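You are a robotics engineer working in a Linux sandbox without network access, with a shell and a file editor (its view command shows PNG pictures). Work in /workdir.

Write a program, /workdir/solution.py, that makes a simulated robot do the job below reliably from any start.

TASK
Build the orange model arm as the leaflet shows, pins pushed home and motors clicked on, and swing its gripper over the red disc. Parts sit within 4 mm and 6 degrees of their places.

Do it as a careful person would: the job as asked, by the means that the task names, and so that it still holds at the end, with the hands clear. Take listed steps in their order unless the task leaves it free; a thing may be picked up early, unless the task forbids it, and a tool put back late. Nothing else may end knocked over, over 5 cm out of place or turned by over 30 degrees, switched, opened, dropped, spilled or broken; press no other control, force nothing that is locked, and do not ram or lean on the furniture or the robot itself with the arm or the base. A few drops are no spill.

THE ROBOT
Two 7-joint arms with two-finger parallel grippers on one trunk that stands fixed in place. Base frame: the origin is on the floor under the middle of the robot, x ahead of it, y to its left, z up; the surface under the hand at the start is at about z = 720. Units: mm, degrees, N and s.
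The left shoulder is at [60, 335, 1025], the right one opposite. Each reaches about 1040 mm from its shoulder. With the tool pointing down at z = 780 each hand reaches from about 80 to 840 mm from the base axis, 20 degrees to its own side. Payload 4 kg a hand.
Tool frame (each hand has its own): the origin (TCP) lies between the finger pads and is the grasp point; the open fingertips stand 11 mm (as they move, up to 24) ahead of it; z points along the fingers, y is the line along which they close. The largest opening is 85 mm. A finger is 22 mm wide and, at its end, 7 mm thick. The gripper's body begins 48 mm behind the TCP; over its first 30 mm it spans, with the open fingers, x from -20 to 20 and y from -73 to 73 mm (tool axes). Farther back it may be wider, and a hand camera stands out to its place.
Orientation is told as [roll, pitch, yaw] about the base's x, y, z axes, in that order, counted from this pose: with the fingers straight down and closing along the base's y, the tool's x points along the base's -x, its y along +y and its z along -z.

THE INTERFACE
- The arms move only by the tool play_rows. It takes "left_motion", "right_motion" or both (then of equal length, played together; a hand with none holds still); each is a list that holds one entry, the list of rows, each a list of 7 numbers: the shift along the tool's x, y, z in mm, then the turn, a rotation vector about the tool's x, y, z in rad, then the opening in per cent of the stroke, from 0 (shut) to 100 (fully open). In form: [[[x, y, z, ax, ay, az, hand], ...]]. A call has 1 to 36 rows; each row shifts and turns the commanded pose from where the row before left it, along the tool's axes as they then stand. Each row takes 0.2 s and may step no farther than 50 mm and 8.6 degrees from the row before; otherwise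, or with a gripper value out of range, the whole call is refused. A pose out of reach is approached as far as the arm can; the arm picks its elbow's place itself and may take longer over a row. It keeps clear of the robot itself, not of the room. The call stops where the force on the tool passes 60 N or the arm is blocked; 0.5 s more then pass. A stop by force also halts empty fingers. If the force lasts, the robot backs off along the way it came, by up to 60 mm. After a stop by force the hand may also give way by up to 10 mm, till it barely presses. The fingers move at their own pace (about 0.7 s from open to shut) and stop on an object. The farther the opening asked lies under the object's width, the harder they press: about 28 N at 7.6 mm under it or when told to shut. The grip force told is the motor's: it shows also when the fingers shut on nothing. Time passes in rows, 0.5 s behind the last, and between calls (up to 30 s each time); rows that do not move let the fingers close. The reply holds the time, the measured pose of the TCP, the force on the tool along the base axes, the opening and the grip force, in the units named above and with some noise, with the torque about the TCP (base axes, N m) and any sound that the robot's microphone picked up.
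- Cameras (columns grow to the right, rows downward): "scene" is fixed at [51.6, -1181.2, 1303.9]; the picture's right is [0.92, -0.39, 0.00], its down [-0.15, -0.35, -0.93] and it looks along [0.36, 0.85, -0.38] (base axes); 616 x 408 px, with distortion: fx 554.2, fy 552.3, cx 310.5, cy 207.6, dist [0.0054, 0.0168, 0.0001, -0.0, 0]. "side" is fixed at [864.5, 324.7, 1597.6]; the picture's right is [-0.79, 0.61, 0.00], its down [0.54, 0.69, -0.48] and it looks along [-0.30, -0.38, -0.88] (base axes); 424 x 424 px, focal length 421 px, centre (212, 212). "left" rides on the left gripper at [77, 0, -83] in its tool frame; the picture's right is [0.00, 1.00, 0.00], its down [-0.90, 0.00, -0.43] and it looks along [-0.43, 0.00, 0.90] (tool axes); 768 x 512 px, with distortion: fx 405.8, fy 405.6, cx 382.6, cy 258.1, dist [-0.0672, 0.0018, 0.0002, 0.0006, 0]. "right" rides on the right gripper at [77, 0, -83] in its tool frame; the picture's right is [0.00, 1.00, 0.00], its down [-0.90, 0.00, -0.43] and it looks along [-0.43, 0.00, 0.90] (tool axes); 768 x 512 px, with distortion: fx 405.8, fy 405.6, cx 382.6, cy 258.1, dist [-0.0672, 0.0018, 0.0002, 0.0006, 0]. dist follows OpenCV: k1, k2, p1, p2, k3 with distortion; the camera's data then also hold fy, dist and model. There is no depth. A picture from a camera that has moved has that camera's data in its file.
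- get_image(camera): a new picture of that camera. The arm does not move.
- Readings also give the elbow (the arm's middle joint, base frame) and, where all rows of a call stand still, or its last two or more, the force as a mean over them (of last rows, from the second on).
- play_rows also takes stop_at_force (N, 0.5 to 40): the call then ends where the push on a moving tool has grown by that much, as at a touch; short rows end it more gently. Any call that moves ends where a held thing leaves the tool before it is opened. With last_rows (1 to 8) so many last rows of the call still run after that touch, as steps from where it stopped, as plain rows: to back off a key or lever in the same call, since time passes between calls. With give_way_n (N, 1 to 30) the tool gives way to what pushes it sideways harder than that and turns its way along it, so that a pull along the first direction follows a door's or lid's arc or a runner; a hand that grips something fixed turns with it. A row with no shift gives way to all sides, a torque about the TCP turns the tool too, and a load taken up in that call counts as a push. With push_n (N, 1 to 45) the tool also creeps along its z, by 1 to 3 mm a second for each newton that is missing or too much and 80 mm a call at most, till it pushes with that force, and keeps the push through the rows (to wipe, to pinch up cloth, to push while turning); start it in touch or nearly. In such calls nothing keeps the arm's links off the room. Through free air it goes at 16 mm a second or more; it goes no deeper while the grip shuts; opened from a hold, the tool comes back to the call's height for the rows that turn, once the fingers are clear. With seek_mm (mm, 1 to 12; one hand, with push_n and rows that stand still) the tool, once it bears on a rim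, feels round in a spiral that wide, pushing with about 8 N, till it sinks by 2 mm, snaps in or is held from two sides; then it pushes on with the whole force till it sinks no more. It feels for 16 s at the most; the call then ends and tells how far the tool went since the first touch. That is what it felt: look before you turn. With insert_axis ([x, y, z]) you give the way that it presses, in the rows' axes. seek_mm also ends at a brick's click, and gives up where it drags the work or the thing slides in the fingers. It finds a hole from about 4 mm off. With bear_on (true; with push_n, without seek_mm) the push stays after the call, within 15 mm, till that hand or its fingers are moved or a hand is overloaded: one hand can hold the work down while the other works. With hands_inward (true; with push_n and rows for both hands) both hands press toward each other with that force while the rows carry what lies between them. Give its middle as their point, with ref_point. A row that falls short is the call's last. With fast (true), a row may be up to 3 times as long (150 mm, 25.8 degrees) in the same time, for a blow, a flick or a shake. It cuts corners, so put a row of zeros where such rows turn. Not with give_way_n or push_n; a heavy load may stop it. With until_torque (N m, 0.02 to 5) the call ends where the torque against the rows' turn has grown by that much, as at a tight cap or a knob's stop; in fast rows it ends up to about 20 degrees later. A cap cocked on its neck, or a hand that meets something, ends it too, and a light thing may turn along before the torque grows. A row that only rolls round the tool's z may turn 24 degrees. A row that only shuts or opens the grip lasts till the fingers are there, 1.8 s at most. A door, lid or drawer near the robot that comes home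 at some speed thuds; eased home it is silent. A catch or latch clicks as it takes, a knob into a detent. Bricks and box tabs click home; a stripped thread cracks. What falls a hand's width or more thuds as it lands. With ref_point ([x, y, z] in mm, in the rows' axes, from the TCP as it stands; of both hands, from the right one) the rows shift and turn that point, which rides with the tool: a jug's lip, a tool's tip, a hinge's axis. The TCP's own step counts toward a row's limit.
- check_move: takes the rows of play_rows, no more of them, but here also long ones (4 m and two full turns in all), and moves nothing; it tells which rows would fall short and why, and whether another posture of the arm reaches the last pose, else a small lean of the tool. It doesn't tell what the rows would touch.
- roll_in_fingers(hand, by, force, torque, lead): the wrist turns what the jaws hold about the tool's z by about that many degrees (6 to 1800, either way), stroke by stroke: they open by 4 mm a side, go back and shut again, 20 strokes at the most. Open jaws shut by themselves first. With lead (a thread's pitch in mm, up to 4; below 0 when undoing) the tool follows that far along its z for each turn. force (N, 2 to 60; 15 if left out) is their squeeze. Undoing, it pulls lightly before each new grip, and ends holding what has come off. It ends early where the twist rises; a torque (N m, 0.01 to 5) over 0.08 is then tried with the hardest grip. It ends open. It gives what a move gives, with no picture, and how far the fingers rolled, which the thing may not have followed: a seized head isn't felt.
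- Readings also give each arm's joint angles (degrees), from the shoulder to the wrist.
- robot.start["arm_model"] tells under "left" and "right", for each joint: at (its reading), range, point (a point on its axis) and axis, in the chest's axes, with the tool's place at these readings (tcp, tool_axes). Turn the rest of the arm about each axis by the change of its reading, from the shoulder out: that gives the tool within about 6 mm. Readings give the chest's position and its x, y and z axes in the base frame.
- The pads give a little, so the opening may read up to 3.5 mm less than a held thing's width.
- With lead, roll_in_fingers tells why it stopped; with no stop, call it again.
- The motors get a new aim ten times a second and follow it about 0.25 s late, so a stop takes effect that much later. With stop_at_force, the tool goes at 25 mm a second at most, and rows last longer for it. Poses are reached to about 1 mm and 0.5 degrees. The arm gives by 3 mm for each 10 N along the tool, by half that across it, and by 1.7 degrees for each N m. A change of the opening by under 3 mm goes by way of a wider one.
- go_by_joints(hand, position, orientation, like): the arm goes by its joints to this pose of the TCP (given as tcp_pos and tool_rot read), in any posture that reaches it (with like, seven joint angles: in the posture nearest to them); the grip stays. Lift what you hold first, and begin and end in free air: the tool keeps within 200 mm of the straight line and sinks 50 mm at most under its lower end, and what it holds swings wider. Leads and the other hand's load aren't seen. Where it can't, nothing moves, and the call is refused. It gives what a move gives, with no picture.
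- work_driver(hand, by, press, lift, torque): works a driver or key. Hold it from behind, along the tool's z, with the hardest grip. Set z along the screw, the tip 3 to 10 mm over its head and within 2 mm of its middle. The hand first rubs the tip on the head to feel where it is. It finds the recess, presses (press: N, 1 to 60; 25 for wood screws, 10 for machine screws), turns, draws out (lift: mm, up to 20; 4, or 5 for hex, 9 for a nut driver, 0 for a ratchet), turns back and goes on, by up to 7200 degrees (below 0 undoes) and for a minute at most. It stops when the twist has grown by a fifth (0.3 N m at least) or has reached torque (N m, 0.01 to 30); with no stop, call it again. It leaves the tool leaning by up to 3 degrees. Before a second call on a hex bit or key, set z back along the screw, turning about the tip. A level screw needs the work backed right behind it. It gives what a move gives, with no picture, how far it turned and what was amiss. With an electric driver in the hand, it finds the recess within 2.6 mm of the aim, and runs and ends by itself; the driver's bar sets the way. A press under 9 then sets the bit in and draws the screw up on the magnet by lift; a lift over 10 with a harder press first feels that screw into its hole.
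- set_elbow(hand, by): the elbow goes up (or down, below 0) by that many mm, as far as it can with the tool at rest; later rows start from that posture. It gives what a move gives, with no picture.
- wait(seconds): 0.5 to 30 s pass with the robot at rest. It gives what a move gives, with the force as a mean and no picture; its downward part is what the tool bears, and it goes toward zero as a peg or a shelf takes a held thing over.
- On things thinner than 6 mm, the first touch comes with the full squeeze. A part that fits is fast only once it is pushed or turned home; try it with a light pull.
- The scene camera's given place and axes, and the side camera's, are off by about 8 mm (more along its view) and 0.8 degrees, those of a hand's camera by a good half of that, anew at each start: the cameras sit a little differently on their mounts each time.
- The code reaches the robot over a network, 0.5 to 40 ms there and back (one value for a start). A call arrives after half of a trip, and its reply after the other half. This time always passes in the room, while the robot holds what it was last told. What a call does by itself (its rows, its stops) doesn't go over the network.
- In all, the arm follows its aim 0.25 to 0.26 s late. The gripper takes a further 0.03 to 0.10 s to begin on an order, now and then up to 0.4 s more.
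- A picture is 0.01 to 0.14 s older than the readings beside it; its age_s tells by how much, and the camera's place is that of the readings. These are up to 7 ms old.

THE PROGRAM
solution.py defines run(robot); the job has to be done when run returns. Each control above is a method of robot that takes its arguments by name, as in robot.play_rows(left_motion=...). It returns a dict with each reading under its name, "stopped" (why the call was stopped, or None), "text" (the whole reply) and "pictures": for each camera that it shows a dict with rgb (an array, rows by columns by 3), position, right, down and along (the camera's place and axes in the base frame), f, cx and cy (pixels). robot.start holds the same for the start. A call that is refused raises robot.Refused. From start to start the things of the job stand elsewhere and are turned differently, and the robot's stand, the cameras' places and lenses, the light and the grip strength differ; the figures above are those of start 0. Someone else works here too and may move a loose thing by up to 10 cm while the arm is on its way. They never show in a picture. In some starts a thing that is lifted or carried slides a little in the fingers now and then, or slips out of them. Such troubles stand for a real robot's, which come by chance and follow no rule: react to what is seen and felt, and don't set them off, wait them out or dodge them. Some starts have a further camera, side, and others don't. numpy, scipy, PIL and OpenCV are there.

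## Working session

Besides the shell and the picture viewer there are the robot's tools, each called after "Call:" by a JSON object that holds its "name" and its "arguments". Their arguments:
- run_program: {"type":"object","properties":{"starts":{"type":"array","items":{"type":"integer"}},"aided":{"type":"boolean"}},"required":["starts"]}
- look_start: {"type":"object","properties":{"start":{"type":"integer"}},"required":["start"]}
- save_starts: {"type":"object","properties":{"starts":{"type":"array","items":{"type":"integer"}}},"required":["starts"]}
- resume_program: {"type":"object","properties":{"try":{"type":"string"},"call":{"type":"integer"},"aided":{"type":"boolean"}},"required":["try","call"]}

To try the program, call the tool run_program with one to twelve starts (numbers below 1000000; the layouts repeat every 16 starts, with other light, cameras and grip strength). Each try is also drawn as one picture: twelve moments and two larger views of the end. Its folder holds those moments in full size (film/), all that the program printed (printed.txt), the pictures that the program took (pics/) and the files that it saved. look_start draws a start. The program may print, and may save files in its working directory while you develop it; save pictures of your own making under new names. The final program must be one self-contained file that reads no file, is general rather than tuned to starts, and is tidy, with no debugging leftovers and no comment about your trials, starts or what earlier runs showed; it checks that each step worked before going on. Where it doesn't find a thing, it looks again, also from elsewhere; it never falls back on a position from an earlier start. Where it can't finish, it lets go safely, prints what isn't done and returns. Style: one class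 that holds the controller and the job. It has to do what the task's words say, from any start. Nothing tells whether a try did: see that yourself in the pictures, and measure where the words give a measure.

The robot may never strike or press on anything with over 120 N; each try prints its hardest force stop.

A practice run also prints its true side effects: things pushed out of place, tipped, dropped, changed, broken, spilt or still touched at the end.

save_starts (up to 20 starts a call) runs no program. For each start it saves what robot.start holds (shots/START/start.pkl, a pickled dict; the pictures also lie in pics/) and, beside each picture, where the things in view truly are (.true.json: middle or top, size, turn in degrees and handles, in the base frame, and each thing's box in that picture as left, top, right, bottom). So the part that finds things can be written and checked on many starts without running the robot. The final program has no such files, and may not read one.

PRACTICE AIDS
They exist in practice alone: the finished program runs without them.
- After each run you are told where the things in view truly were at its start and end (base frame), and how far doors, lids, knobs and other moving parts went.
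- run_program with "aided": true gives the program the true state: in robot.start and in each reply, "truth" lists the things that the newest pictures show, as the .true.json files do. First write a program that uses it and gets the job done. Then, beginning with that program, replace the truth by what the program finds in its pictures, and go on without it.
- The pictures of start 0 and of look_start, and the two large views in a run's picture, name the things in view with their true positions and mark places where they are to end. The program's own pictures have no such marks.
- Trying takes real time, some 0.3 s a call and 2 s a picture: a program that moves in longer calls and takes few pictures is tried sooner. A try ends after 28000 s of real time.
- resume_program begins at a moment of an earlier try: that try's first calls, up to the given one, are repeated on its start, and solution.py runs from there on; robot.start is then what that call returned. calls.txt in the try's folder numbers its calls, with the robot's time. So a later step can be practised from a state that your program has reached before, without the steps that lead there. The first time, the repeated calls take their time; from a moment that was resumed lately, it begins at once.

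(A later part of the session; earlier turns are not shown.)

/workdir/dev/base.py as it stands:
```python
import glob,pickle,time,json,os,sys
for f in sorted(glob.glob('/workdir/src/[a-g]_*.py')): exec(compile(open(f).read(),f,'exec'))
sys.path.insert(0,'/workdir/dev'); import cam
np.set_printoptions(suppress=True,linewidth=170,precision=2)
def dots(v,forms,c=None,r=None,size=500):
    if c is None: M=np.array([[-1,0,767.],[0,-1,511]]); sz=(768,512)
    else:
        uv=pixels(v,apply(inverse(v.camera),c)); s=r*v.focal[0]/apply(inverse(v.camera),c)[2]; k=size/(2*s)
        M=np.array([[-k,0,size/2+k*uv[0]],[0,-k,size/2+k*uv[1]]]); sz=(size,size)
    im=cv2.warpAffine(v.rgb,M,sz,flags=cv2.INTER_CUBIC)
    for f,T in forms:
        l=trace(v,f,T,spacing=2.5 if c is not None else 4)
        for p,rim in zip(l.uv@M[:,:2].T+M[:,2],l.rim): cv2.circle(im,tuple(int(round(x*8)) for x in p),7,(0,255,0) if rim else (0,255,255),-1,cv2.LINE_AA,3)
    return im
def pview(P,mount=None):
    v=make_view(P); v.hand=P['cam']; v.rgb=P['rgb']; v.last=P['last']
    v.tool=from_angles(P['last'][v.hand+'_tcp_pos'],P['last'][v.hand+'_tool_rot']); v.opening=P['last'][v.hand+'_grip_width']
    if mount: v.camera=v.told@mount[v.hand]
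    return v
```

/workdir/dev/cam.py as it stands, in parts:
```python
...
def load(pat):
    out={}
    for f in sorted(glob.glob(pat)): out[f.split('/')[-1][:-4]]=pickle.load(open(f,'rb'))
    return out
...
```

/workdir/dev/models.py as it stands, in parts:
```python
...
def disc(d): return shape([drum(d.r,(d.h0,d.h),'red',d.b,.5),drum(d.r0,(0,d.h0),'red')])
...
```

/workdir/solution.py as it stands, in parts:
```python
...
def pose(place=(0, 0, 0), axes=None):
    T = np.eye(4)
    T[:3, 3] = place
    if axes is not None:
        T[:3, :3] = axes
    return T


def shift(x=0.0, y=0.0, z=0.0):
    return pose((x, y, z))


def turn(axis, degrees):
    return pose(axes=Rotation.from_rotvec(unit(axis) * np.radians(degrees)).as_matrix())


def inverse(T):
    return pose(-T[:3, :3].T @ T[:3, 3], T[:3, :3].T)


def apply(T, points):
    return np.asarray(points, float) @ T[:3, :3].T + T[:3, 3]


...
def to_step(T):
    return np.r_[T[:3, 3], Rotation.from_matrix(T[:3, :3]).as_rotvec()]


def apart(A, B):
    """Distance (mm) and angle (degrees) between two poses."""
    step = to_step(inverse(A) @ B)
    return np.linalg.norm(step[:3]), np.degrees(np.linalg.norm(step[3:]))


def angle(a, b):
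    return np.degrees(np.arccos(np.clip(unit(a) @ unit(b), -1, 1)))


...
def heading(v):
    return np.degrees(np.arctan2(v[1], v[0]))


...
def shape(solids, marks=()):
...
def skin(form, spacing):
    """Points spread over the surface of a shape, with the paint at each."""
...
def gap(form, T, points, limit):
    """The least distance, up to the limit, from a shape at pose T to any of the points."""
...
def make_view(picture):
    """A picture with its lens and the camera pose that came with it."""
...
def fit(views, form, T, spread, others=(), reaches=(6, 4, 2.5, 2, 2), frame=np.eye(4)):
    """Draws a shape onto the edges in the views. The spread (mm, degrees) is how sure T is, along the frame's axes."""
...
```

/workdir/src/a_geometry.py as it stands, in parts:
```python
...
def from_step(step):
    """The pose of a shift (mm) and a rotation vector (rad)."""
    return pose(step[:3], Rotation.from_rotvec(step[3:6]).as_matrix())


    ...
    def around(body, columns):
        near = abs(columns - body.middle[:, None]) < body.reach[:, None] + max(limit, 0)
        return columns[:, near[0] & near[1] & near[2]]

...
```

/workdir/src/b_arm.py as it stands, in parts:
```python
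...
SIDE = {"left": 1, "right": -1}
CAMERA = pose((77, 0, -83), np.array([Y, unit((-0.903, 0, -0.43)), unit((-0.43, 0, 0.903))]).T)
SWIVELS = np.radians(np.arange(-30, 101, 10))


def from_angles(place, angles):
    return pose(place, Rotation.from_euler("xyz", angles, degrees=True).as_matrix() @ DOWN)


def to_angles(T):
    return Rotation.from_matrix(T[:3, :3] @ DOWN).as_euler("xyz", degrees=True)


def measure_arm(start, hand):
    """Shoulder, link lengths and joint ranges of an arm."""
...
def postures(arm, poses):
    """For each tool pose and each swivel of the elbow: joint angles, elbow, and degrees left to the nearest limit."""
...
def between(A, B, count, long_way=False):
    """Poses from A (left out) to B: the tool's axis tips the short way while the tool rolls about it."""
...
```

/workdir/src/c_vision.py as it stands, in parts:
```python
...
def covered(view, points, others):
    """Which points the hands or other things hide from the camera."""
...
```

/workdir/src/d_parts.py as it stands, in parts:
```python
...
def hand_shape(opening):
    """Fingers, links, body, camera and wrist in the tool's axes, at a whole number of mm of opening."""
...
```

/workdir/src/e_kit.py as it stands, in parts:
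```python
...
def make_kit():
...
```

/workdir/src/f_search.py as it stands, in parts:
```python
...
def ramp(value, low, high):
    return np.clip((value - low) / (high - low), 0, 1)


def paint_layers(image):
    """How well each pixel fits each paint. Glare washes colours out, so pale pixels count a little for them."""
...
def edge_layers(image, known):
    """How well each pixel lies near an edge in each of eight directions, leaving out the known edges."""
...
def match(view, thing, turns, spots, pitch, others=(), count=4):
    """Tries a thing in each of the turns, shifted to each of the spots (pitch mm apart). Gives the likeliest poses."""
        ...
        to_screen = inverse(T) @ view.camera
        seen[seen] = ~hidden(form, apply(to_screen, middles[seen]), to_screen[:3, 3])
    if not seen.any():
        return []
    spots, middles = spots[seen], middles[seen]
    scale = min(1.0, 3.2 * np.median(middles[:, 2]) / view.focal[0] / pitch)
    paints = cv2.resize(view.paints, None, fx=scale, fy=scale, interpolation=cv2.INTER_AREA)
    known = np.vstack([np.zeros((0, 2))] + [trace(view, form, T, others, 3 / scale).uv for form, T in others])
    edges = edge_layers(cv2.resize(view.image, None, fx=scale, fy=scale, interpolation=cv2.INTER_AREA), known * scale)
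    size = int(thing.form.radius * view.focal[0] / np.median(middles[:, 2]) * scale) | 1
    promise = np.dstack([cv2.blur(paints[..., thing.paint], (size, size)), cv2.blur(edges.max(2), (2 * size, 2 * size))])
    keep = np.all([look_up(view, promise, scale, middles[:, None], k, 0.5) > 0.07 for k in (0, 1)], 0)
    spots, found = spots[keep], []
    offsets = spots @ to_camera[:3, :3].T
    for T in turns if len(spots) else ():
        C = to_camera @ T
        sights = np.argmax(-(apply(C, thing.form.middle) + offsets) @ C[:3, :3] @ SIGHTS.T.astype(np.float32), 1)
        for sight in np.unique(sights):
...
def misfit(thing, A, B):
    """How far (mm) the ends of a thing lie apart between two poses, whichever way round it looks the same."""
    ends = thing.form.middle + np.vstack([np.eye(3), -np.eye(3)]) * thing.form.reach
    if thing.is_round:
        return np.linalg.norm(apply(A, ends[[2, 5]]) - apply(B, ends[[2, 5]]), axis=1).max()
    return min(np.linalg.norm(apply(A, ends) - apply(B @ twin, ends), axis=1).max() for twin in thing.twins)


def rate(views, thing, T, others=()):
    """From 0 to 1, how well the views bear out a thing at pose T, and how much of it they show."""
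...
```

```bash
cd /workdir && cat >> src/d_parts.py <<'EOF'


@functools.lru_cache(maxsize=None)
def hand_skin(opening):
    return skin(hand_shape(opening), 4)[0]
EOF
cat > src/g_builder.py <<'EOF'


# ---------------------------------------------------------------- the job

OTHER = {"left": "right", "right": "left"}
OPEN = 85.0
HOVER = 70.0
FIXTURES = ("plate", "stand", "leaflet")
RESTING = (15, 15, 0.03, 0.03, 0.03, 12)
LEANING = (8, 8, 8, 10, 10, 10)
FOUND = 0.55


def cheapest(costs, judge, bound=np.inf):
    """The best option below the bound, where judge(k) makes option k with a cost of at least costs[k], or None."""
    best = None
    for k in np.argsort(costs):
        if costs[k] >= bound:
            break
        option = judge(k)
        if option and option.cost < bound:
            best, bound = option, option.cost
    return best


def grid(xs, ys, zs):
    return np.stack(np.meshgrid(xs, ys, zs), -1).reshape(-1, 3).astype(float)


class Builder:
    """Finds the parts of the model arm, puts them together as the leaflet shows, and swings the arm over the disc."""

    def __init__(self, robot):
        self.robot, self.reading = robot, robot.start
        self.kit = make_kit()
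        self.arms = {hand: measure_arm(robot.start, hand) for hand in SIDE}
        self.aim = {hand: self.tool(hand) for hand in SIDE}
        self.opening = dict.fromkeys(SIDE, OPEN)
        self.mounts = {hand: np.eye(4) for hand in SIDE}
        self.table = 720.0
        self.unknown_height = 250.0
        self.swing = 0.0
        self.places = {}
        self.held = {}
        self.built = []

    # ------------------------------------------------------------ moving

    def tool(self, hand):
        return from_angles(self.reading[hand + "_tcp_pos"], self.reading[hand + "_tool_rot"])

    def width(self, hand):
        return float(np.clip(self.reading[hand + "_grip_width"], 0, OPEN))

    def play(self, hand, poses, **options):
        """Runs the tool through the poses. False if it was stopped or fell short."""
        for first in range(0, len(poses), 36):
            chain = [self.aim[hand], *poses[first:first + 36]]
            rows = [[*map(float, to_step(inverse(a) @ b)), 100 * self.opening[hand] / OPEN]
                    for a, b in zip(chain, chain[1:])]
            self.reading = self.robot.play_rows(**{hand + "_motion": [rows]}, **options)
            through = not self.reading["stopped"] and "out of reach" not in self.reading["text"]
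            self.aim[hand] = chain[-1] if through else self.tool(hand)
            if not through:
                return False
        return True

    @staticmethod
    def line(A, B, pace=40.0, long_way=False):
        distance, degrees = apart(A, B)
        count = max(distance / pace, (360 - degrees if long_way else degrees) / 7, 1)
        while True:
            poses = between(A, B, int(np.ceil(count)), long_way)
            if max(apart(a, b)[1] for a, b in zip([A, *poses], poses)) < 8.3:
                return list(poses)
            count *= 1.15

    def move(self, hand, T, pace=25.0, **options):
        return self.play(hand, self.line(self.aim[hand], T, pace), **options)

    def set_fingers(self, hand, opening):
        if abs(opening - self.opening[hand]) > 0.5:
            self.opening[hand] = float(opening)
            self.play(hand, [self.aim[hand]] * 2)

    def creep(self, hand, T, way, stages=(6, 3, 1)):
        """Comes up to T along a way, correcting at each stage what friction in the joints has left over."""
        for back in (*stages, 0, 0, 0):
            self.aim[hand] = self.tool(hand)
            error = T[:3, 3] - self.aim[hand][:3, 3]
            if back == 0 and np.linalg.norm(error - way * (error @ way)) < 0.4 and abs(error @ way) < 0.9:
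                break
            if not self.move(hand, shift(*(-way * back)) @ T, 6, stop_at_force=5):
                return False
        return True

    def strain(self, hand, poses):
        """What it costs the arm to hold each pose: tilt, joints near their limits, reaching across. inf: out of reach."""
        arm, poses = self.arms[hand], np.asarray(poses)
        flat = poses.reshape(-1, 4, 4)
        cost = np.full(len(flat), np.inf)
        wrist = flat[:, :3, 3] - arm.hand * flat[:, :3, 2]
        tilt, across = angle(flat[:, :3, 2], -Z), -arm.side * wrist[:, 1]
        near = (np.linalg.norm(wrist - arm.shoulder, axis=1) < arm.upper + arm.fore) & (tilt < 125) & (across < 260)
        if near.any():
            bent = postures(arm, flat[near])
            room = (bent.room - abs(np.degrees(SWIVELS) - 25) / 15).max(1)
            room = np.minimum(room, arm.limits[6, 1] - abs(bent.joints[:, USUAL, 6]))
            cost[near] = np.where(room > 3, (tilt[near] / 35) ** 2 + ramp(room, 15, 3) * 3
                                  + ramp(across[near], -150, 260) * 1.5, np.inf)
        return cost.reshape(poses.shape[:-2])

    def scenery(self, *but):
        return [(self.kit[name].form, T) for name, T in self.places.items() if name not in but]

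    def obstacles(self, *but):
        """Points on every known thing, and a fence where the neighbours' benches begin."""
        clouds = [apply(T, self.kit[name].cloud) for name, T in self.places.items() if name not in but]
        if "plate" in self.places:
            fence = grid([-440, -420, 500, 520, 560, 600], np.arange(-100, 400, 15), np.arange(10, 101, 15))
            clouds.append(apply(self.places["plate"], fence))
        return np.vstack([np.zeros((0, 3))] + clouds)

    def height(self, form, T):
        return (form.points @ T[2, :3]).min() + T[2, 3] - self.table - self.unknown_height

    def clearance(self, hand, T, points, limit):
        """How far the hand and its load would stay from the points and the table."""
        bodies = [(hand_shape(round(self.width(hand))), T)]
        if hand in self.held:
            bodies.append((self.kit[self.held[hand].name].form, T @ inverse(self.held[hand].pose)))
        for form, P in bodies:
            limit = gap(form, P, points, min(limit, self.height(form, P)))
        return limit

    def routes(self, hand, start, goal):
        """Ways from start to goal that keep clear of things, the lowest first: straight, or up, across and down."""
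        other = OTHER[hand]
        points = [self.obstacles(), apply(self.tool(other), hand_skin(round(self.width(other))))]
        if other in self.held:
            points.append(apply(self.tool(other) @ inverse(self.held[other].pose), self.kit[self.held[other].name].cloud))
        points, arm = np.vstack(points), self.arms[hand]
        ends = [self.clearance(hand, T, points, 25) - 1.5 for T in (start, goal)]
        for lift in (None, 0, 30, 60, 100, 150, 210):
            corners = [start.copy(), goal.copy()]
            if lift is not None:
                corners[0][2, 3] = corners[1][2, 3] = max(start[2, 3], goal[2, 3]) + lift
            up, down = self.line(start, corners[0], 30), self.line(corners[1], goal, 30)
            for long_way in (False, True):
                across = self.line(*corners, long_way=long_way)
                bent = postures(arm, [start] + up + across + down)
                if (bent.room.max(1)[1:].min() < min(1, bent.room[0].max() - 1)
                        or abs(np.diff(bent.joints[:, USUAL, 6])).max() > 200):
                    continue
                needs = [(T, end) for part, end in zip((up, down), ends) for T in part]
                for T in across:
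                    away = [apart(T, end) for end in (start, goal)]
                    needs.append((T, min(22, *(end + 0.3 * mm + 0.5 * degrees for end, (mm, degrees) in zip(ends, away)))))
                if all(self.clearance(hand, T, points, need + 1) > need for T, need in needs):
                    yield [leg + leg[-1:] for leg, A in zip((up, across, down), (start, *corners))
                           if len(leg) > 1 or max(apart(A, leg[0])) > 0.01]

    def reachable(self, hand, poses):
        chain = [self.aim[hand], *poses[::-(len(poses) // 34 + 1)][::-1]]
        rows = [[*map(float, to_step(inverse(a) @ b)), 100 * self.opening[hand] / OPEN] for a, b in zip(chain, chain[1:])]
        try:
            return not self.robot.check_move(**{hand + "_motion": [rows]}).get(hand + " hand would fall short")
        except self.robot.Refused:
            return False

    def travel(self, hand, goal, detour=True):
        """Takes the hand through free air to the goal. False if it doesn't get there or loses its load."""
        if apart(self.aim[hand], self.tool(hand))[0] > 3:
            self.aim[hand] = self.tool(hand)
        for legs in itertools.islice(self.routes(hand, self.aim[hand], goal), 4):
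            poses = sum(legs, [])
            if not poses or self.reachable(hand, poses):
                return self.play(hand, poses) and apart(self.tool(hand), goal)[0] < 8
        home = from_angles((470, 200 * SIDE[hand], self.table + 330), (0, 0, 90 * SIDE[hand]))
        return detour and self.travel(hand, home, False) and self.travel(hand, goal, False)

    def park(self, hand):
        goal = from_angles((370, 450 * SIDE[hand], self.table + 280), (0, 0, 70 * SIDE[hand]))
        return apart(self.tool(hand), goal)[0] < 30 or self.travel(hand, goal)

    # ------------------------------------------------------------ seeing

    def view_of(self, hand, picture):
        view = make_view(picture)
        view.hand, view.tool, view.camera = hand, self.tool(hand), view.told @ self.mounts[hand]
        view.screens = [(hand_shape(round(self.width(each))), self.tool(each), 0.5) for each in SIDE]
        view.screens[hand == "right"] = (shape(view.screens[hand == "right"][0].solids[:9]), view.tool, 0.5)
        return view

    def look(self, hand):
        return self.view_of(hand, self.robot.get_image(camera=hand)["pictures"][hand])

    def look_at(self, target, distance, unlike=(), hands=tuple(SIDE), slants=(10, 30), name=None):
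        """Takes a picture of a spot, from a free place that differs from the views given. None if there is none."""
        eyes = [turn(Z, way) @ turn(Y, slant) @ shift(z=distance) for slant in slants for way in range(0, 360, 30)]
        poses = np.array([pose(target) @ eye @ turn(X, 180) @ roll @ inverse(CAMERA) for eye in eyes for roll in ROUND[::2]])
        hands = [hand for hand in hands if hand not in self.held]
        points, spots = self.obstacles(), target + grid(*[(-12, 12)] * 2, (0, 15))
        costs = []
        for hand in hands:
            cost = self.strain(hand, poses) + np.array([np.dot(apart(self.aim[hand], T), (1 / 400, 1 / 120)) for T in poses])
            for view in unlike:
                cost += 4 * ramp(angle((poses @ CAMERA)[:, :3, 3] - target, view.camera[:3, 3] - target), 45, 10)
                cost += 3 * (view.hand == hand) * ramp(np.array([apart(view.tool, T)[1] for T in poses]), 90, 20)
            costs.append(cost)
        costs = np.concatenate(costs + [np.zeros(0)])

        def judge(k):
            hand, T = hands[k // len(poses)], poses[k % len(poses)]
            eye = SimpleNamespace(screens=[], camera=T @ CAMERA)
            if min(gap(hand_shape(round(OPEN)), T, points, 26), self.height(hand_shape(round(OPEN)), T)) > 25:
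                return SimpleNamespace(k=k, hand=hand, pose=T,
                                       cost=costs[k] + 8 * covered(eye, spots, self.scenery(name, "plate")).mean())

        for _ in range(3):
            best = cheapest(costs, judge)
            if best is None:
                return None
            if self.park(OTHER[best.hand]) and self.travel(best.hand, best.pose):
                self.set_fingers(best.hand, OPEN)
                return self.look(best.hand)
            costs[best.k] = np.inf
        return None

    def middle(self, name, T=None):
        return apply(self.places[name] if T is None else T, self.kit[name].form.middle)

    def refine(self, name, views, T, spread, reaches=(6, 4, 2.5, 2, 2), axes=None, others=None):
        """Fits a thing to the views from pose T; the spread is along the room's axes, or those given."""
        thing, others = self.kit[name], self.scenery(name) if others is None else others
        frame = inverse(T) @ (pose(self.middle(name, T)) if axes is None else axes)
        T = fit(views, thing.form, T, spread, others, reaches, frame)
        score, share = rate(views, thing, T, others)
        return SimpleNamespace(pose=T, score=score, share=share)

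    def overlaps(self, name, T):
        """Whether a thing at T would lie deep in the table or in another known thing."""
        cloud = apply(T, self.kit[name].cloud[::5])
        return cloud[:, 2].min() < self.table - 3 or any(gap(form, P, cloud, 0) < -3.5 for form, P in self.scenery(name))

    def settle_on(self, name, views, T):
        """The best fit near T: lying flat, or else leaning on something."""
        flat = self.refine(name, views, T, RESTING)
        if flat.score < 0.8 and flat.score > 0.2 and name not in FIXTURES:
            if gap(self.kit[name].form, flat.pose, self.obstacles(name), 6) < 6:
                leaning = self.refine(name, views, flat.pose, LEANING, (10, 8, 6, 4, 2.5, 2, 2))
                if leaning.score > flat.score + 0.05:
                    return leaning
        return flat

    def search(self, name, views, rests, around=None, radius=np.inf):
        """Looks for a thing in the views, lying on the table or the plate in one of the rests."""
        thing, pitch = self.kit[name], 6.0 if name in ("plate", "leaflet") else 3.0
        spots = grid(np.arange(300, 1000, pitch), np.arange(-750, 700, pitch), [self.table])
        if around is not None:
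            spots = spots[np.linalg.norm(spots[:, :2] - around[:2], axis=1) < radius]
        if "plate" in self.places and name not in FIXTURES:
            x, y, _ = apply(inverse(self.places["plate"]), spots).T
            spots[:, 2] += 10 * ((abs(x - 70) < 125) & (abs(y) < 60))
            spots = spots[(x > -430) & (x < 560)]
        best = SimpleNamespace(pose=None, score=0.0, share=0.0)
        for rest in rests:
            rest = shift(*-apply(rest, thing.form.middle)[:2]) @ rest
            radius = np.linalg.norm(apply(rest, thing.form.points)[:, :2], axis=1).max()
            repeats = sum(angle(twin[:3, :3] @ rest[2, :3], rest[2, :3]) < 1 for twin in thing.twins)
            yaws = np.arange(0, 360 / repeats, min(15, np.degrees(1.5 * pitch / radius)))
            if name in FIXTURES:
                yaws = yaws[abs((yaws - heading(-Y if name != "leaflet" else X) + 180) % 360 - 180) < 25]
            turns = [turn(Z, yaw) @ rest for yaw in yaws]
            tried = []
            for view in views:
                for T in match(view, thing, turns, spots, pitch, self.scenery(name), 3):
                    if all(misfit(thing, T, other) > 5 for other in tried):
                        tried.append(T)
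                        first = self.refine(name, [view], T, RESTING, (6, 4, 2.5))
                        if first.score > 0.25:
                            found = self.settle_on(name, views, first.pose)
                            tried.append(found.pose)
                            if found.score > best.score and found.share > 0.45 and not self.overlaps(name, found.pose):
                                best = found
                if best.score > 0.8:
                    return best
        return best

    def survey(self):
        """Finds the plate, gauges both hand cameras on it, and looks over the whole bench."""
        views = [self.view_of(hand, self.robot.start["pictures"][hand]) for hand in SIDE]
        for hand in ("right", "left", "right", "left"):
            found = max((self.search("plate", [view], self.kit["plate"].rests) for view in views[-2:]), key=lambda f: f.score)
            if found.score > 0.35:
                break
            views += filter(None, [self.look_at(np.array([620, 0, self.table]), 480, views, [hand])])
        else:
            raise RuntimeError("the base plate was not found")
        self.places["plate"], centre = found.pose, self.middle("plate", found.pose)
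        self.places["leaflet"] = pose((centre[0] + 130, centre[1], self.table))
        self.unknown_height = 120.0
        gauges = []
        for hand in SIDE:
            for count in range(3):
                gauges += filter(None, [self.look_at(centre, 320, gauges, [hand], (15, 30))])
            for x in (450, 760):
                target = np.array([x, centre[1] + 300 * SIDE[hand], self.table])
                views += filter(None, [self.look_at(target, 400, [], [hand], (10, 25, 40))])
        return views, gauges
EOF
python3 - <<'EOF'
s=open('/workdir/src/b_arm.py').read()
s=s.replace('np.arange(-30, 101, 10))\n','np.arange(-30, 101, 10))\nUSUAL = 5\n')
open('/workdir/src/b_arm.py','w').write(s)
EOF
cat > dev/harness.py <<'EOF'


# ================= dev harness
import pickle,time,os,traceback
np.set_printoptions(suppress=True,linewidth=200,precision=1)
class Spy:
    def __init__(s,r): s.r=r; s.start=r.start; s.Refused=r.Refused; s.n=0; s.t=0; s.t0=time.time(); s.wall=0; s.verbose=True
    def __getattr__(s,name):
        f=getattr(s.r,name)
        def call(**kw):
            t=time.time()
            try: L=f(**kw)
            except s.Refused as e: print('   REFUSED',name,str(e)[:200]); s.n+=1; raise
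            s.wall+=time.time()-t; s.n+=1; s.t=L.get('time',s.t)
            if name=='check_move':
                if any('fall short' in k and v for k,v in L.items()): print('   check:',L['text'][:300].replace('\n',' | '))
            elif name!='get_image':
                h=kw.get('hand') or ('left' if 'left_motion' in kw else 'right')
                extra=[l[:150] for l in L['text'].split('\n') if not any(l.startswith(k) for k in('time','left_','right_','chest')) and 'joints allow' not in l]
                opt={k:v for k,v in kw.items() if 'motion' not in k}
                if s.verbose or extra: print(f"   #{s.n} {s.t:.0f}s {h[0]} {len(kw.get(h+'_motion',[[]])[0])}",opt or '',L[h+'_tcp_pos'],L[h+'_tool_rot'],'F',L.get(h+'_mean force',L[h+'_force']),'w',L[h+'_grip_width'],L[h+'_gripper_force'],*extra)
            return L
        return call
def dump_view(b,hand,P,name):
    P=dict(P); P['last']={k:v for k,v in b.reading.items() if k!='pictures'}; P['cam']=hand
    P['state']={k:getattr(b,k) for k in('mounts','places','held','built','table')}
    P['rgb']=cv2.imencode('.png',P['rgb'])[1]
    pickle.dump(P,open(name+'.pkl','wb'))
_view_of=Builder.view_of
def view_of(b,hand,P):
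    v=_view_of(b,hand,P); v.name=f'v{b.robot.n:03d}{hand[0]}'
    if isinstance(b.robot,Spy): dump_view(b,hand,P,v.name); print('   pic',v.name)
    return v
Builder.view_of=view_of
EOF
cat > dev/x2.py <<'EOF'
def run(robot):
    r=Spy(robot); b=Builder(r); print('init',time.time()-r.t0)
    views,gauges=b.survey()
    print([v.name for v in gauges],'real',time.time()-r.t0,'robot',r.wall)
EOF
cat > dev/mk.sh <<'EOF'
#!/bin/bash
cd /workdir; cat src/[a-g]_*.py dev/harness.py "$@" > solution.py; python3 -m py_compile solution.py; rm -rf __pycache__
EOF
chmod +x dev/mk.sh; dev/mk.sh dev/x2.py
```

```text
(no output)
```

Call:
{"name": "run_program", "arguments": {"starts": [5]}}

```text
start 5: the program crashed; ended at 0 s after 0 calls; force stops 0; side effects: none; picture: runs/009_start5/film.png
truly, at the start (base frame, mm): disc post middle [513.0, -90.0, 754.0], turned 50.0 degrees; disc cradle middle [756.0, -154.0, 730.0], turned 8.0 degrees; model disc middle [488.0, -312.0, 729.0], turned 111.0 degrees; arm pedestal middle [516.0, 114.0, 743.0], turned 54.0 degrees; arm turret middle [495.0, -8.0, 748.0], turned 11.0 degrees; lower arm middle [774.0, -9.0, 734.0], turned -142.0 degrees; joint pin middle [716.0, 215.0, 740.0], turned -90.0 degrees; forearm middle [679.0, -335.0, 742.0], turned 76.0 degrees; joint pin middle [715.0, 145.0, 739.0], turned -90.0 degrees; model gripper middle [492.0, 189.0, 760.0], turned -21.0 degrees; cable conduit middle [597.0, -281.0, 743.0], turned 79.0 degrees; model motor middle [510.0, 298.0, 735.0], turned 20.0 degrees; model motor middle [490.0, -244.0, 735.0], turned 163.0 degrees
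truly, at the end (base frame, mm): disc post middle [513.0, -90.0, 754.0], turned 50.0 degrees; disc cradle middle [756.0, -154.0, 730.0], turned 8.0 degrees; model disc middle [488.0, -312.0, 729.0], turned 111.0 degrees; arm pedestal middle [516.0, 114.0, 743.0], turned 54.0 degrees; arm turret middle [495.0, -8.0, 748.0], turned 11.0 degrees; lower arm middle [774.0, -9.0, 734.0], turned -142.0 degrees; joint pin middle [716.0, 215.0, 740.0], turned -90.0 degrees; forearm middle [679.0, -335.0, 742.0], turned 76.0 degrees; joint pin middle [715.0, 145.0, 739.0], turned -90.0 degrees; model gripper middle [492.0, 189.0, 760.0], turned -21.0 degrees; cable conduit middle [597.0, -281.0, 743.0], turned 79.0 degrees; model motor middle [510.0, 298.0, 735.0], turned 20.0 degrees; model motor middle [490.0, -244.0, 735.0], turned 163.0 degrees
init 8.622890710830688
   pic v000l
   pic v000r
Traceback (most recent call last):
  File "solution.py", line 1136, in run
    views,gauges=b.survey()
                 ~~~~~~~~^^
  File "solution.py", line 1083, in survey
    found = max((self.search("plate", [view], self.kit["plate"].rests) for view in views[-2:]), key=lambda f: f.score)
  File "solution.py", line 1083, in <genexpr>
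    found = max((self.search("plate", [view], self.kit["plate"].rests) for view in views[-2:]), key=lambda f: f.score)
                 ~~~~~~~~~~~^^^^^^^^^^^^^^^^^^^^^^^^^^^^^^^^^^^^^^^^^^
  File "solution.py", line 1066, in search
    for T in match(view, thing, turns, spots, pitch, self.scenery(name), 3):
             ~~~~~^^^^^^^^^^^^^^^^^^^^^^^^^^^^^^^^^^^^^^^^^^^^^^^^^^^^^^^^^
  File "solution.py", line 707, in match
    paints = cv2.resize(view.paints, None, fx=scale, fy=scale, interpolation=cv2.INTER_AREA)
cv2.error: OpenCV(4.12.0) /io/opencv/modules/imgproc/src/resize.cpp:4045: error: (-215:Assertion failed) func != 0 && cn <= 4 in function 'resize'
```

```bash
cd /workdir && python3 - <<'EOF'
s=open('src/f_search.py').read()
s=s.replace('''    paints = cv2.resize(view.paints, None, fx=scale, fy=scale, interpolation=cv2.INTER_AREA)
''','''    image = cv2.resize(view.image, None, fx=scale, fy=scale, interpolation=cv2.INTER_AREA)
''')
s=s.replace('''    edges = edge_layers(cv2.resize(view.image, None, fx=scale, fy=scale, interpolation=cv2.INTER_AREA), known * scale)
''','''    paints, edges = paint_layers(image), edge_layers(image, known * scale)
''')
open('src/f_search.py','w').write(s)
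EOF
cat >> dev/base.py <<'EOF'
_mk=make_kit; _K=[]
def make_kit():
    if not _K: _K.append(_mk())
    return _K[0]
class Fake:
    """kinematic stand-in"""
    class Refused(Exception): pass
    def __init__(s,start):
        s.start=start; s.L={k:v for k,v in start.items() if k!='pictures'}; s.n=0; s.rows=0
    def play_rows(s,**kw):
        s.L=dict(s.L); s.n+=1
        for h in SIDE:
            if h+'_motion' in kw:
                T=from_angles(s.L[h+'_tcp_pos'],s.L[h+'_tool_rot'])
                assert len(kw[h+'_motion'][0])<=36
                for r in kw[h+'_motion'][0]:
                    assert np.linalg.norm(r[:3])<=50 and np.degrees(np.linalg.norm(r[3:6]))<=8.6,r
                    T=T@from_step(np.array(r)); s.rows+=1
                s.L[h+'_tcp_pos']=T[:3,3].tolist(); s.L[h+'_tool_rot']=to_angles(T).tolist(); s.L[h+'_grip_width']=r[6]*.85
        return s.L
    def check_move(s,**kw): return {}
    def get_image(s,camera):
        P=dict(s.start['pictures'][camera]); C=from_angles(s.L[camera+'_tcp_pos'],s.L[camera+'_tool_rot'])@CAMERA
        P.update(position=C[:3,3],right=C[:3,0],down=C[:3,1],along=C[:3,2]); return {'pictures':{camera:P}}
def shot(k): return pickle.load(open(f'/workdir/shots/{k}/start.pkl','rb'))
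EOF
cd dev && cat > t10.py <<'EOF'
from base import *
for k in range(16):
    b=Builder(Fake(shot(k))); out=[]
    for h in SIDE:
        v=b.view_of(h,b.robot.start['pictures'][h]); t=time.time()
        f=b.search('plate',[v],b.kit['plate'].rests)
        out.append(f"{f.score:.2f} {f.share:.2f} {None if f.pose is None else (f.pose[:3,3].round(),round(heading(f.pose[:3,0])))} {time.time()-t:.1f}s")
    print(k,*out,sep=' | ')
t=time.time(); b.survey(); print(time.time()-t,b.robot.n,b.robot.rows)
EOF
python3 t10.py
```

```text
0 | 0.66 1.00 (array([581.,   1., 720.]), -89) 2.9s | 0.60 1.00 (array([574.,  12., 720.]), -91) 3.7s
1 | 0.67 0.95 (array([671., -34., 720.]), -91) 2.9s | 0.89 1.00 (array([677., -45., 720.]), -90) 3.7s
2 | 0.76 0.48 (array([567., -94., 720.]), -90) 2.4s | 0.81 1.00 (array([575., -89., 720.]), -90) 3.6s
3 | 0.37 0.74 (array([571., 105., 720.]), -90) 1.9s | 0.79 0.97 (array([578., 101., 720.]), -90) 3.0s
4 | 0.56 1.00 (array([580.,   8., 720.]), -90) 2.7s | 0.82 1.00 (array([572.,  11., 720.]), -91) 3.1s
5 | 0.76 1.00 (array([618.,  16., 720.]), -91) 2.3s | 0.91 1.00 (array([623.,  13., 720.]), -90) 2.9s
6 | 0.64 1.00 (array([627.,  48., 720.]), -90) 2.6s | 0.74 0.94 (array([630.,  61., 720.]), -90) 2.9s
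7 | 0.92 1.00 (array([582.,   8., 720.]), -90) 2.6s | 0.70 1.00 (array([577.,  17., 720.]), -90) 3.2s
8 | 0.47 1.00 (array([574., -43., 720.]), -90) 2.4s | 0.93 1.00 (array([578., -41., 720.]), -90) 3.0s
9 | 0.00 0.00 None 2.0s | 0.88 1.00 (array([577.,  14., 720.]), -90) 3.3s
10 | 0.49 1.00 (array([576., -88., 720.]), -90) 2.4s | 0.51 1.00 (array([565., -93., 720.]), -91) 3.4s
11 | 0.65 1.00 (array([623.,   8., 720.]), -90) 2.4s | 0.90 0.99 (array([627.,   6., 720.]), -90) 2.9s
12 | 0.59 0.98 (array([630.,   9., 720.]), -90) 2.2s | 0.64 0.89 (array([629.,   8., 720.]), -89) 3.4s
13 | 0.51 0.79 (array([638.,  -6., 720.]), -90) 2.1s | 0.50 1.00 (array([624.,   3., 720.]), -90) 3.3s
14 | 0.87 1.00 (array([631.,  63., 720.]), -90) 2.7s | 0.60 0.99 (array([624.,  49., 720.]), -89) 3.2s
15 | 0.65 0.87 (array([575., -44., 720.]), -90) 2.7s | 0.83 1.00 (array([580., -37., 720.]), -90) 3.3s
10.245694160461426 12 181
```

```bash
cd /workdir && dev/mk.sh dev/x2.py
```

```text
(no output)
```

Call:
{"name": "run_program", "arguments": {"starts": [0,5,13,15]}}

```text
start 0: the program ran to its end; ended at 63 s after 34 calls; force stops 0; side effects: none; picture: runs/010_start0/film.png
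truly, at the start (base frame, mm): disc post middle [402.0, -77.0, 754.0], turned -27.0 degrees; disc cradle middle [429.0, -250.0, 730.0], turned 20.0 degrees; model disc middle [586.0, -274.0, 729.0], turned -32.0 degrees; arm pedestal middle [382.0, 0.0, 743.0], turned -17.0 degrees; arm turret middle [437.0, 197.0, 748.0], turned -50.0 degrees; lower arm middle [829.0, 142.0, 734.0], turned 159.0 degrees; joint pin middle [666.0, 215.0, 740.0], turned -90.0 degrees; forearm middle [690.0, -289.0, 742.0], turned -104.0 degrees; joint pin middle [665.0, 145.0, 739.0], turned -90.0 degrees; model gripper middle [711.0, -93.0, 760.0], turned 111.0 degrees; cable conduit middle [476.0, -407.0, 743.0], turned -37.0 degrees; model motor middle [451.0, 17.0, 735.0], turned 142.0 degrees; model motor middle [507.0, -258.0, 735.0], turned -147.0 degrees; green plug middle [550.0, -518.0, 728.0], turned -90.0 degrees; green lead middle [443.0, -555.0, 723.0]; model arm leaflet middle [898.0, -174.0, 853.0], turned -90.0 degrees
truly, at the end (base frame, mm): disc post middle [402.0, -77.0, 754.0], turned -27.0 degrees; disc cradle middle [429.0, -250.0, 730.0], turned 20.0 degrees; model disc middle [586.0, -274.0, 729.0], turned -32.0 degrees; arm pedestal middle [382.0, 0.0, 743.0], turned -17.0 degrees; arm turret middle [437.0, 197.0, 748.0], turned -50.0 degrees; lower arm middle [829.0, 142.0, 734.0], turned 159.0 degrees; joint pin middle [666.0, 215.0, 740.0], turned -90.0 degrees; forearm middle [690.0, -289.0, 742.0], turned -104.0 degrees; joint pin middle [665.0, 145.0, 739.0], turned -90.0 degrees; model gripper middle [711.0, -93.0, 760.0], turned 111.0 degrees; cable conduit middle [476.0, -407.0, 743.0], turned -37.0 degrees; model motor middle [451.0, 17.0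, 735.0], turned 142.0 degrees; model motor middle [507.0, -258.0, 735.0], turned -147.0 degrees; model arm leaflet middle [898.0, -174.0, 853.0], turned -90.0 degrees; green plug middle [550.0, -518.0, 728.0], turned -90.0 degrees; green plug middle [550.0, -592.0, 728.0], turned -90.0 degrees
init 16.383452892303467
   pic v000l
   pic v000r
   #2 19s r 12  [370.8, -451.7, 1002.0] [0.3, 0.1, -69.9] F [-0.3, -0.5, 0.0] w 85.1 0.1
   #4 21s l 6  [518.2, -14.8, 933.9] [-14.5, -1.0, -3.3] F [0.0, 0.4, -0.4] w 85.1 0.0
   pic v005l
   #7 26s l 19  [612.8, -67.8, 947.1] [7.7, 12.2, 122.5] F [0.3, 0.1, 0.1] w 85.1 0.1
   pic v008l
   #10 30s l 14  [608.0, 9.4, 933.5] [14.7, -1.0, -147.1] F [0.3, -0.5, -0.8] w 85.1 0.2
   pic v011l
   #13 33s l 9  [531.2, 278.5, 999.6] [-0.1, 0.3, -150.1] F [1.0, 0.5, -0.1] w 85.1 0.0
   pic v014l
   #16 35s l 7  [758.3, 256.6, 1011.3] [5.2, 16.8, -148.3] F [-0.1, 0.1, 0.3] w 85.1 0.1
   pic v017l
   #19 41s l 22  [367.6, 450.6, 1002.1] [-0.1, 0.1, 70.4] F [-0.2, 0.1, -0.4] w 85.1 0.2
   #21 48s r 34  [543.1, -134.4, 935.8] [0.1, -4.6, 60.0] F [0.2, -0.2, 0.0] w 85.1 0.1
   pic v022r
   #24 52s r 14  [648.3, -108.2, 935.7] [0.0, -4.7, 150.0] F [-0.9, 0.5, -0.4] w 85.1 0.0
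   pic v025r
   #27 58s r 24  [503.0, -42.0, 933.5] [14.4, -1.1, -56.7] F [-0.6, 0.0, -0.1] w 85.1 0.0
   pic v028r
   #30 61s r 8  [406.6, -287.9, 999.5] [0.0, 0.6, -59.7] F [-0.6, 0.3, 0.2] w 85.1 0.1
   pic v031r
   #33 63s r 8  [665.3, -336.3, 998.3] [12.0, 3.5, -56.9] F [-1.3, -0.2, -0.4] w 85.1 0.0
   pic v034r
['v005l', 'v008l', 'v011l', 'v022r', 'v025r', 'v028r'] real 109.04204988479614 robot 73.42457914352417

start 5: the program ran to its end; ended at 64 s after 34 calls; force stops 0; side effects: none; picture: runs/010_start5/film.png
truly, at the start (base frame, mm): disc post middle [513.0, -90.0, 754.0], turned 50.0 degrees; disc cradle middle [756.0, -154.0, 730.0], turned 8.0 degrees; model disc middle [488.0, -312.0, 729.0], turned 111.0 degrees; arm pedestal middle [516.0, 114.0, 743.0], turned 54.0 degrees; arm turret middle [495.0, -8.0, 748.0], turned 11.0 degrees; lower arm middle [774.0, -9.0, 734.0], turned -142.0 degrees; joint pin middle [716.0, 215.0, 740.0], turned -90.0 degrees; forearm middle [679.0, -335.0, 742.0], turned 76.0 degrees; joint pin middle [715.0, 145.0, 739.0], turned -90.0 degrees; model gripper middle [492.0, 189.0, 760.0], turned -21.0 degrees; cable conduit middle [597.0, -281.0, 743.0], turned 79.0 degrees; model motor middle [510.0, 298.0, 735.0], turned 20.0 degrees; model motor middle [490.0, -244.0, 735.0], turned 163.0 degrees
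truly, at the end (base frame, mm): disc post middle [513.0, -90.0, 754.0], turned 50.0 degrees; disc cradle middle [756.0, -154.0, 730.0], turned 8.0 degrees; model disc middle [488.0, -312.0, 729.0], turned 111.0 degrees; arm pedestal middle [516.0, 114.0, 743.0], turned 54.0 degrees; arm turret middle [495.0, -8.0, 748.0], turned 11.0 degrees; lower arm middle [774.0, -9.0, 734.0], turned -142.0 degrees; joint pin middle [716.0, 215.0, 740.0], turned -90.0 degrees; forearm middle [679.0, -335.0, 742.0], turned 76.0 degrees; joint pin middle [715.0, 145.0, 739.0], turned -90.0 degrees; model gripper middle [492.0, 189.0, 760.0], turned -21.0 degrees; cable conduit middle [597.0, -281.0, 743.0], turned 79.0 degrees; model motor middle [510.0, 298.0, 735.0], turned 20.0 degrees; model motor middle [490.0, -244.0, 735.0], turned 163.0 degrees; green plug middle [600.0, -518.0, 728.0], turned -90.0 degrees; green plug middle [600.0, -592.0, 728.0], turned -90.0 degrees; green lead middle [493.0, -555.0, 723.0]
init 19.75511384010315
   pic v000l
   pic v000r
   #2 19s r 12  [369.5, -450.9, 999.2] [0.2, 0.0, -70.1] F [-0.1, 0.7, -0.5] w 85.5 0.1
   #4 22s l 9  [561.2, -1.9, 932.8] [-14.5, -0.9, -3.1] F [-0.2, -0.5, -0.4] w 85.4 0.2
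   pic v005l
   #7 27s l 20  [661.9, -28.7, 943.9] [13.6, 17.5, 125.0] F [-0.4, -0.9, -0.2] w 85.4 0.1
   pic v008l
   #10 31s l 14  [648.3, 20.5, 933.4] [14.5, -1.0, -146.8] F [0.4, 0.1, -0.8] w 85.4 0.1
   pic v011l
   #13 33s l 9  [529.7, 289.2, 1000.2] [0.0, 0.3, -150.0] F [0.2, 0.3, 0.1] w 85.4 0.0
   pic v014l
   #16 36s l 7  [757.6, 272.0, 1012.7] [5.0, 16.6, -148.3] F [1.1, 0.0, 0.3] w 85.4 0.0
   pic v017l
   #19 41s l 22  [369.9, 450.4, 1000.5] [-0.3, 0.0, 69.9] F [-0.7, -0.2, -0.8] w 85.4 0.1
   #21 49s r 34  [585.2, -124.3, 934.7] [0.0, -4.5, 59.8] F [-0.3, -0.1, 0.1] w 85.5 0.1
   pic v022r
   #24 53s r 14  [649.0, -135.4, 933.6] [-14.3, -0.9, 146.9] F [-0.2, 0.0, 0.1] w 85.5 0.1
   pic v025r
   #27 59s r 24  [544.0, -31.1, 933.7] [14.5, -1.1, -56.9] F [-0.8, 0.5, 0.3] w 85.5 0.1
   pic v028r
   #30 62s r 9  [402.2, -275.2, 999.1] [0.2, 0.3, -59.9] F [-0.7, 0.4, -0.3] w 85.5 0.1
   pic v031r
   #33 64s r 8  [667.8, -322.6, 996.3] [12.2, 3.4, -56.8] F [0.2, -0.6, -0.5] w 85.5 0.1
   pic v034r
['v005l', 'v008l', 'v011l', 'v022r', 'v025r', 'v028r'] real 106.15279221534729 robot 71.44627285003662

start 13: the program ran to its end; ended at 66 s after 35 calls; force stops 0; side effects: none; picture: runs/010_start13/film.png
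truly, at the start (base frame, mm): disc post middle [436.0, 29.0, 754.0], turned -60.0 degrees; disc cradle middle [518.0, -332.0, 730.0], turned 136.0 degrees; model disc middle [418.0, -378.0, 729.0], turned 123.0 degrees; arm pedestal middle [458.0, 261.0, 743.0], turned -126.0 degrees; arm turret middle [848.0, 237.0, 748.0], turned 139.0 degrees; lower arm middle [600.0, 188.0, 738.0], turned 110.0 degrees; joint pin middle [716.0, 215.0, 740.0], turned -90.0 degrees; forearm middle [721.0, -257.0, 742.0], turned -92.0 degrees; joint pin middle [715.0, 145.0, 739.0], turned -90.0 degrees; model gripper middle [476.0, -49.0, 760.0], turned -97.0 degrees; cable conduit middle [607.0, 84.0, 743.0], turned -175.0 degrees; model motor middle [741.0, -82.0, 735.0], turned -142.0 degrees; model motor middle [551.0, -227.0, 735.0], turned -29.0 degrees
truly, at the end (base frame, mm): disc post middle [436.0, 29.0, 754.0], turned -60.0 degrees; disc cradle middle [518.0, -332.0, 730.0], turned 136.0 degrees; model disc middle [418.0, -378.0, 729.0], turned 123.0 degrees; arm pedestal middle [458.0, 261.0, 743.0], turned -126.0 degrees; arm turret middle [848.0, 237.0, 748.0], turned 139.0 degrees; lower arm middle [600.0, 188.0, 738.0], turned 110.0 degrees; joint pin middle [716.0, 215.0, 740.0], turned -90.0 degrees; forearm middle [721.0, -257.0, 742.0], turned -92.0 degrees; joint pin middle [715.0, 145.0, 739.0], turned -90.0 degrees; model gripper middle [476.0, -49.0, 760.0], turned -97.0 degrees; cable conduit middle [607.0, 84.0, 743.0], turned -175.0 degrees; model motor middle [741.0, -82.0, 735.0], turned -142.0 degrees; model motor middle [551.0, -227.0, 735.0], turned -29.0 degrees; green plug middle [600.0, -518.0, 728.0], turned -90.0 degrees; model arm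 leaflet middle [936.0, -129.0, 853.0], turned -95.0 degrees; green plug middle [600.0, -592.0, 728.0], turned -90.0 degrees
init 18.63332986831665
   pic v000l
   pic v000r
   #2 19s r 12  [367.8, -449.1, 999.2] [-0.1, 0.1, -70.0] F [0.3, 0.1, 0.5] w 85.3 0.0
   #4 21s l 10  [573.6, -18.4, 932.1] [-14.5, -1.0, -3.3] F [0.3, -0.7, -0.1] w 85.3 0.0
   pic v005l
   #7 29s l 32  [665.3, 5.0, 935.2] [14.6, -0.8, -146.9] F [-0.2, 0.3, -0.2] w 85.3 0.0
   pic v008l
   #10 33s l 15  [622.4, -98.6, 948.7] [-7.6, 12.3, 117.4] F [0.2, -0.6, 0.6] w 85.3 0.0
   pic v011l
   #13 36s l 9  [501.1, 147.9, 999.8] [0.1, 0.5, 119.9] F [-0.5, -0.4, 0.6] w 85.3 0.1
   pic v014l
   #16 38s l 6  [694.6, 152.6, 997.0] [-12.3, 3.2, 86.8] F [-0.5, -0.8, -0.1] w 85.3 0.1
   pic v017l
   #19 41s l 13  [367.7, 450.0, 998.8] [-0.3, -0.1, 70.1] F [-0.6, 0.3, 0.2] w 85.3 0.1
   #21 46s r 18  [700.2, -126.4, 932.8] [-14.4, -1.2, 177.0] F [-0.1, 0.4, 0.0] w 85.3 0.2
   pic v022r
   #24 50s r 18  [598.7, -139.2, 935.6] [0.0, -4.6, 60.2] F [-0.1, -0.6, -0.7] w 85.3 0.0
   pic v025r
   #27 59s r 36  [572.7, -43.2, 935.7] [1.8, -3.8, -50.5] F [0.3, 0.2, -0.4] w 85.3 0.1
   #28 60s r 4  [570.4, -34.1, 935.7] [-0.1, -4.7, -29.7] F [-0.9, 0.0, -0.4] w 85.3 0.1
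   pic v029r
   #31 64s r 11  [368.4, -328.7, 999.1] [0.0, 0.2, -29.9] F [0.5, -1.3, 0.9] w 85.3 0.1
   pic v032r
   #34 66s r 9  [680.8, -323.7, 997.5] [-0.1, 0.5, -29.8] F [-0.4, -0.1, 0.7] w 85.3 0.1
   pic v035r
['v005l', 'v008l', 'v011l', 'v022r', 'v025r', 'v029r'] real 109.87971091270447 robot 74.546875

start 15: the program ran to its end; ended at 65 s after 34 calls; force stops 0; side effects: none; picture: runs/010_start15/film.png
truly, at the start (base frame, mm): disc post middle [502.0, -312.0, 754.0], turned 161.0 degrees; disc cradle middle [633.0, -427.0, 730.0], turned 105.0 degrees; model disc middle [502.0, -383.0, 729.0], turned -110.0 degrees; arm pedestal middle [811.0, 191.0, 743.0], turned -167.0 degrees; arm turret middle [474.0, 138.0, 748.0], turned -73.0 degrees; lower arm middle [572.0, 11.0, 745.0], turned 127.0 degrees; joint pin middle [666.0, 165.0, 740.0], turned -90.0 degrees; forearm middle [705.0, -263.0, 742.0], turned -74.0 degrees; joint pin middle [665.0, 95.0, 739.0], turned -90.0 degrees; model gripper middle [461.0, -61.0, 760.0], turned -89.0 degrees; cable conduit middle [420.0, -275.0, 743.0], turned 46.0 degrees; model motor middle [688.0, -23.0, 735.0], turned -2.0 degrees; model motor middle [442.0, 246.0, 735.0], turned 56.0 degrees; green plug middle [550.0, -568.0, 728.0], turned -90.0 degrees
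truly, at the end (base frame, mm): disc post middle [502.0, -312.0, 754.0], turned 161.0 degrees; disc cradle middle [633.0, -427.0, 730.0], turned 105.0 degrees; model disc middle [502.0, -383.0, 729.0], turned -110.0 degrees; arm pedestal middle [811.0, 191.0, 743.0], turned -167.0 degrees; arm turret middle [474.0, 138.0, 748.0], turned -73.0 degrees; lower arm middle [572.0, 11.0, 745.0], turned 127.0 degrees; joint pin middle [666.0, 165.0, 740.0], turned -90.0 degrees; forearm middle [705.0, -263.0, 742.0], turned -74.0 degrees; joint pin middle [665.0, 95.0, 739.0], turned -90.0 degrees; model gripper middle [461.0, -61.0, 760.0], turned -89.0 degrees; cable conduit middle [420.0, -275.0, 743.0], turned 46.0 degrees; model motor middle [688.0, -23.0, 735.0], turned -2.0 degrees; model motor middle [442.0, 246.0, 735.0], turned 56.0 degrees; green plug middle [550.0, -568.0, 728.0], turned -90.0 degrees; planet gear middle [556.0, 610.0, 736.0], turned -90.0 degrees; model arm leaflet middle [890.0, -127.0, 853.0], turned -87.0 degrees
init 18.204063892364502
   pic v000l
   pic v000r
   #2 19s r 12  [368.0, -449.3, 999.9] [0.1, 0.0, -70.1] F [-0.2, 0.1, 0.7] w 85.2 0.0
   #4 22s l 10  [520.7, -53.1, 935.6] [-14.3, -1.0, -3.3] F [-0.1, 0.3, 0.1] w 85.2 0.1
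   pic v005l
   #7 27s l 19  [610.5, -104.8, 944.4] [7.6, 12.4, 122.4] F [-0.3, 0.0, -0.6] w 85.2 0.1
   pic v008l
   #10 31s l 15  [605.2, -28.6, 933.7] [14.6, -0.8, -146.5] F [-0.6, -0.5, 0.2] w 85.2 0.0
   pic v011l
   #13 34s l 9  [530.3, 240.4, 998.4] [0.0, 0.4, -149.8] F [0.8, 0.1, -0.1] w 85.2 0.0
   pic v014l
   #16 36s l 7  [753.5, 222.5, 1014.1] [5.1, 16.6, -147.9] F [-0.4, -0.3, 0.1] w 85.2 0.0
   pic v017l
   #19 42s l 22  [370.9, 448.5, 997.5] [-0.2, 0.2, 69.9] F [1.0, 0.3, -0.5] w 85.2 0.1
   #21 49s r 34  [541.2, -174.3, 935.6] [0.0, -4.7, 60.0] F [0.1, 0.5, -0.6] w 85.2 0.0
   pic v022r
   #24 53s r 14  [645.6, -146.1, 935.5] [0.1, -4.4, 149.9] F [0.7, -0.1, -0.5] w 85.2 0.0
   pic v025r
   #27 60s r 24  [501.0, -81.8, 933.4] [14.5, -1.2, -56.7] F [0.0, 0.2, -0.2] w 85.2 0.1
   pic v028r
   #30 62s r 8  [404.2, -327.1, 997.8] [0.1, 0.4, -60.1] F [-0.2, 0.2, -0.5] w 85.2 0.0
   pic v031r
   #33 65s r 8  [665.9, -372.2, 997.6] [12.2, 3.5, -56.7] F [0.5, 0.5, -0.2] w 85.2 0.0
   pic v034r
['v005l', 'v008l', 'v011l', 'v022r', 'v025r', 'v028r'] real 104.64099407196045 robot 68.13445162773132
```

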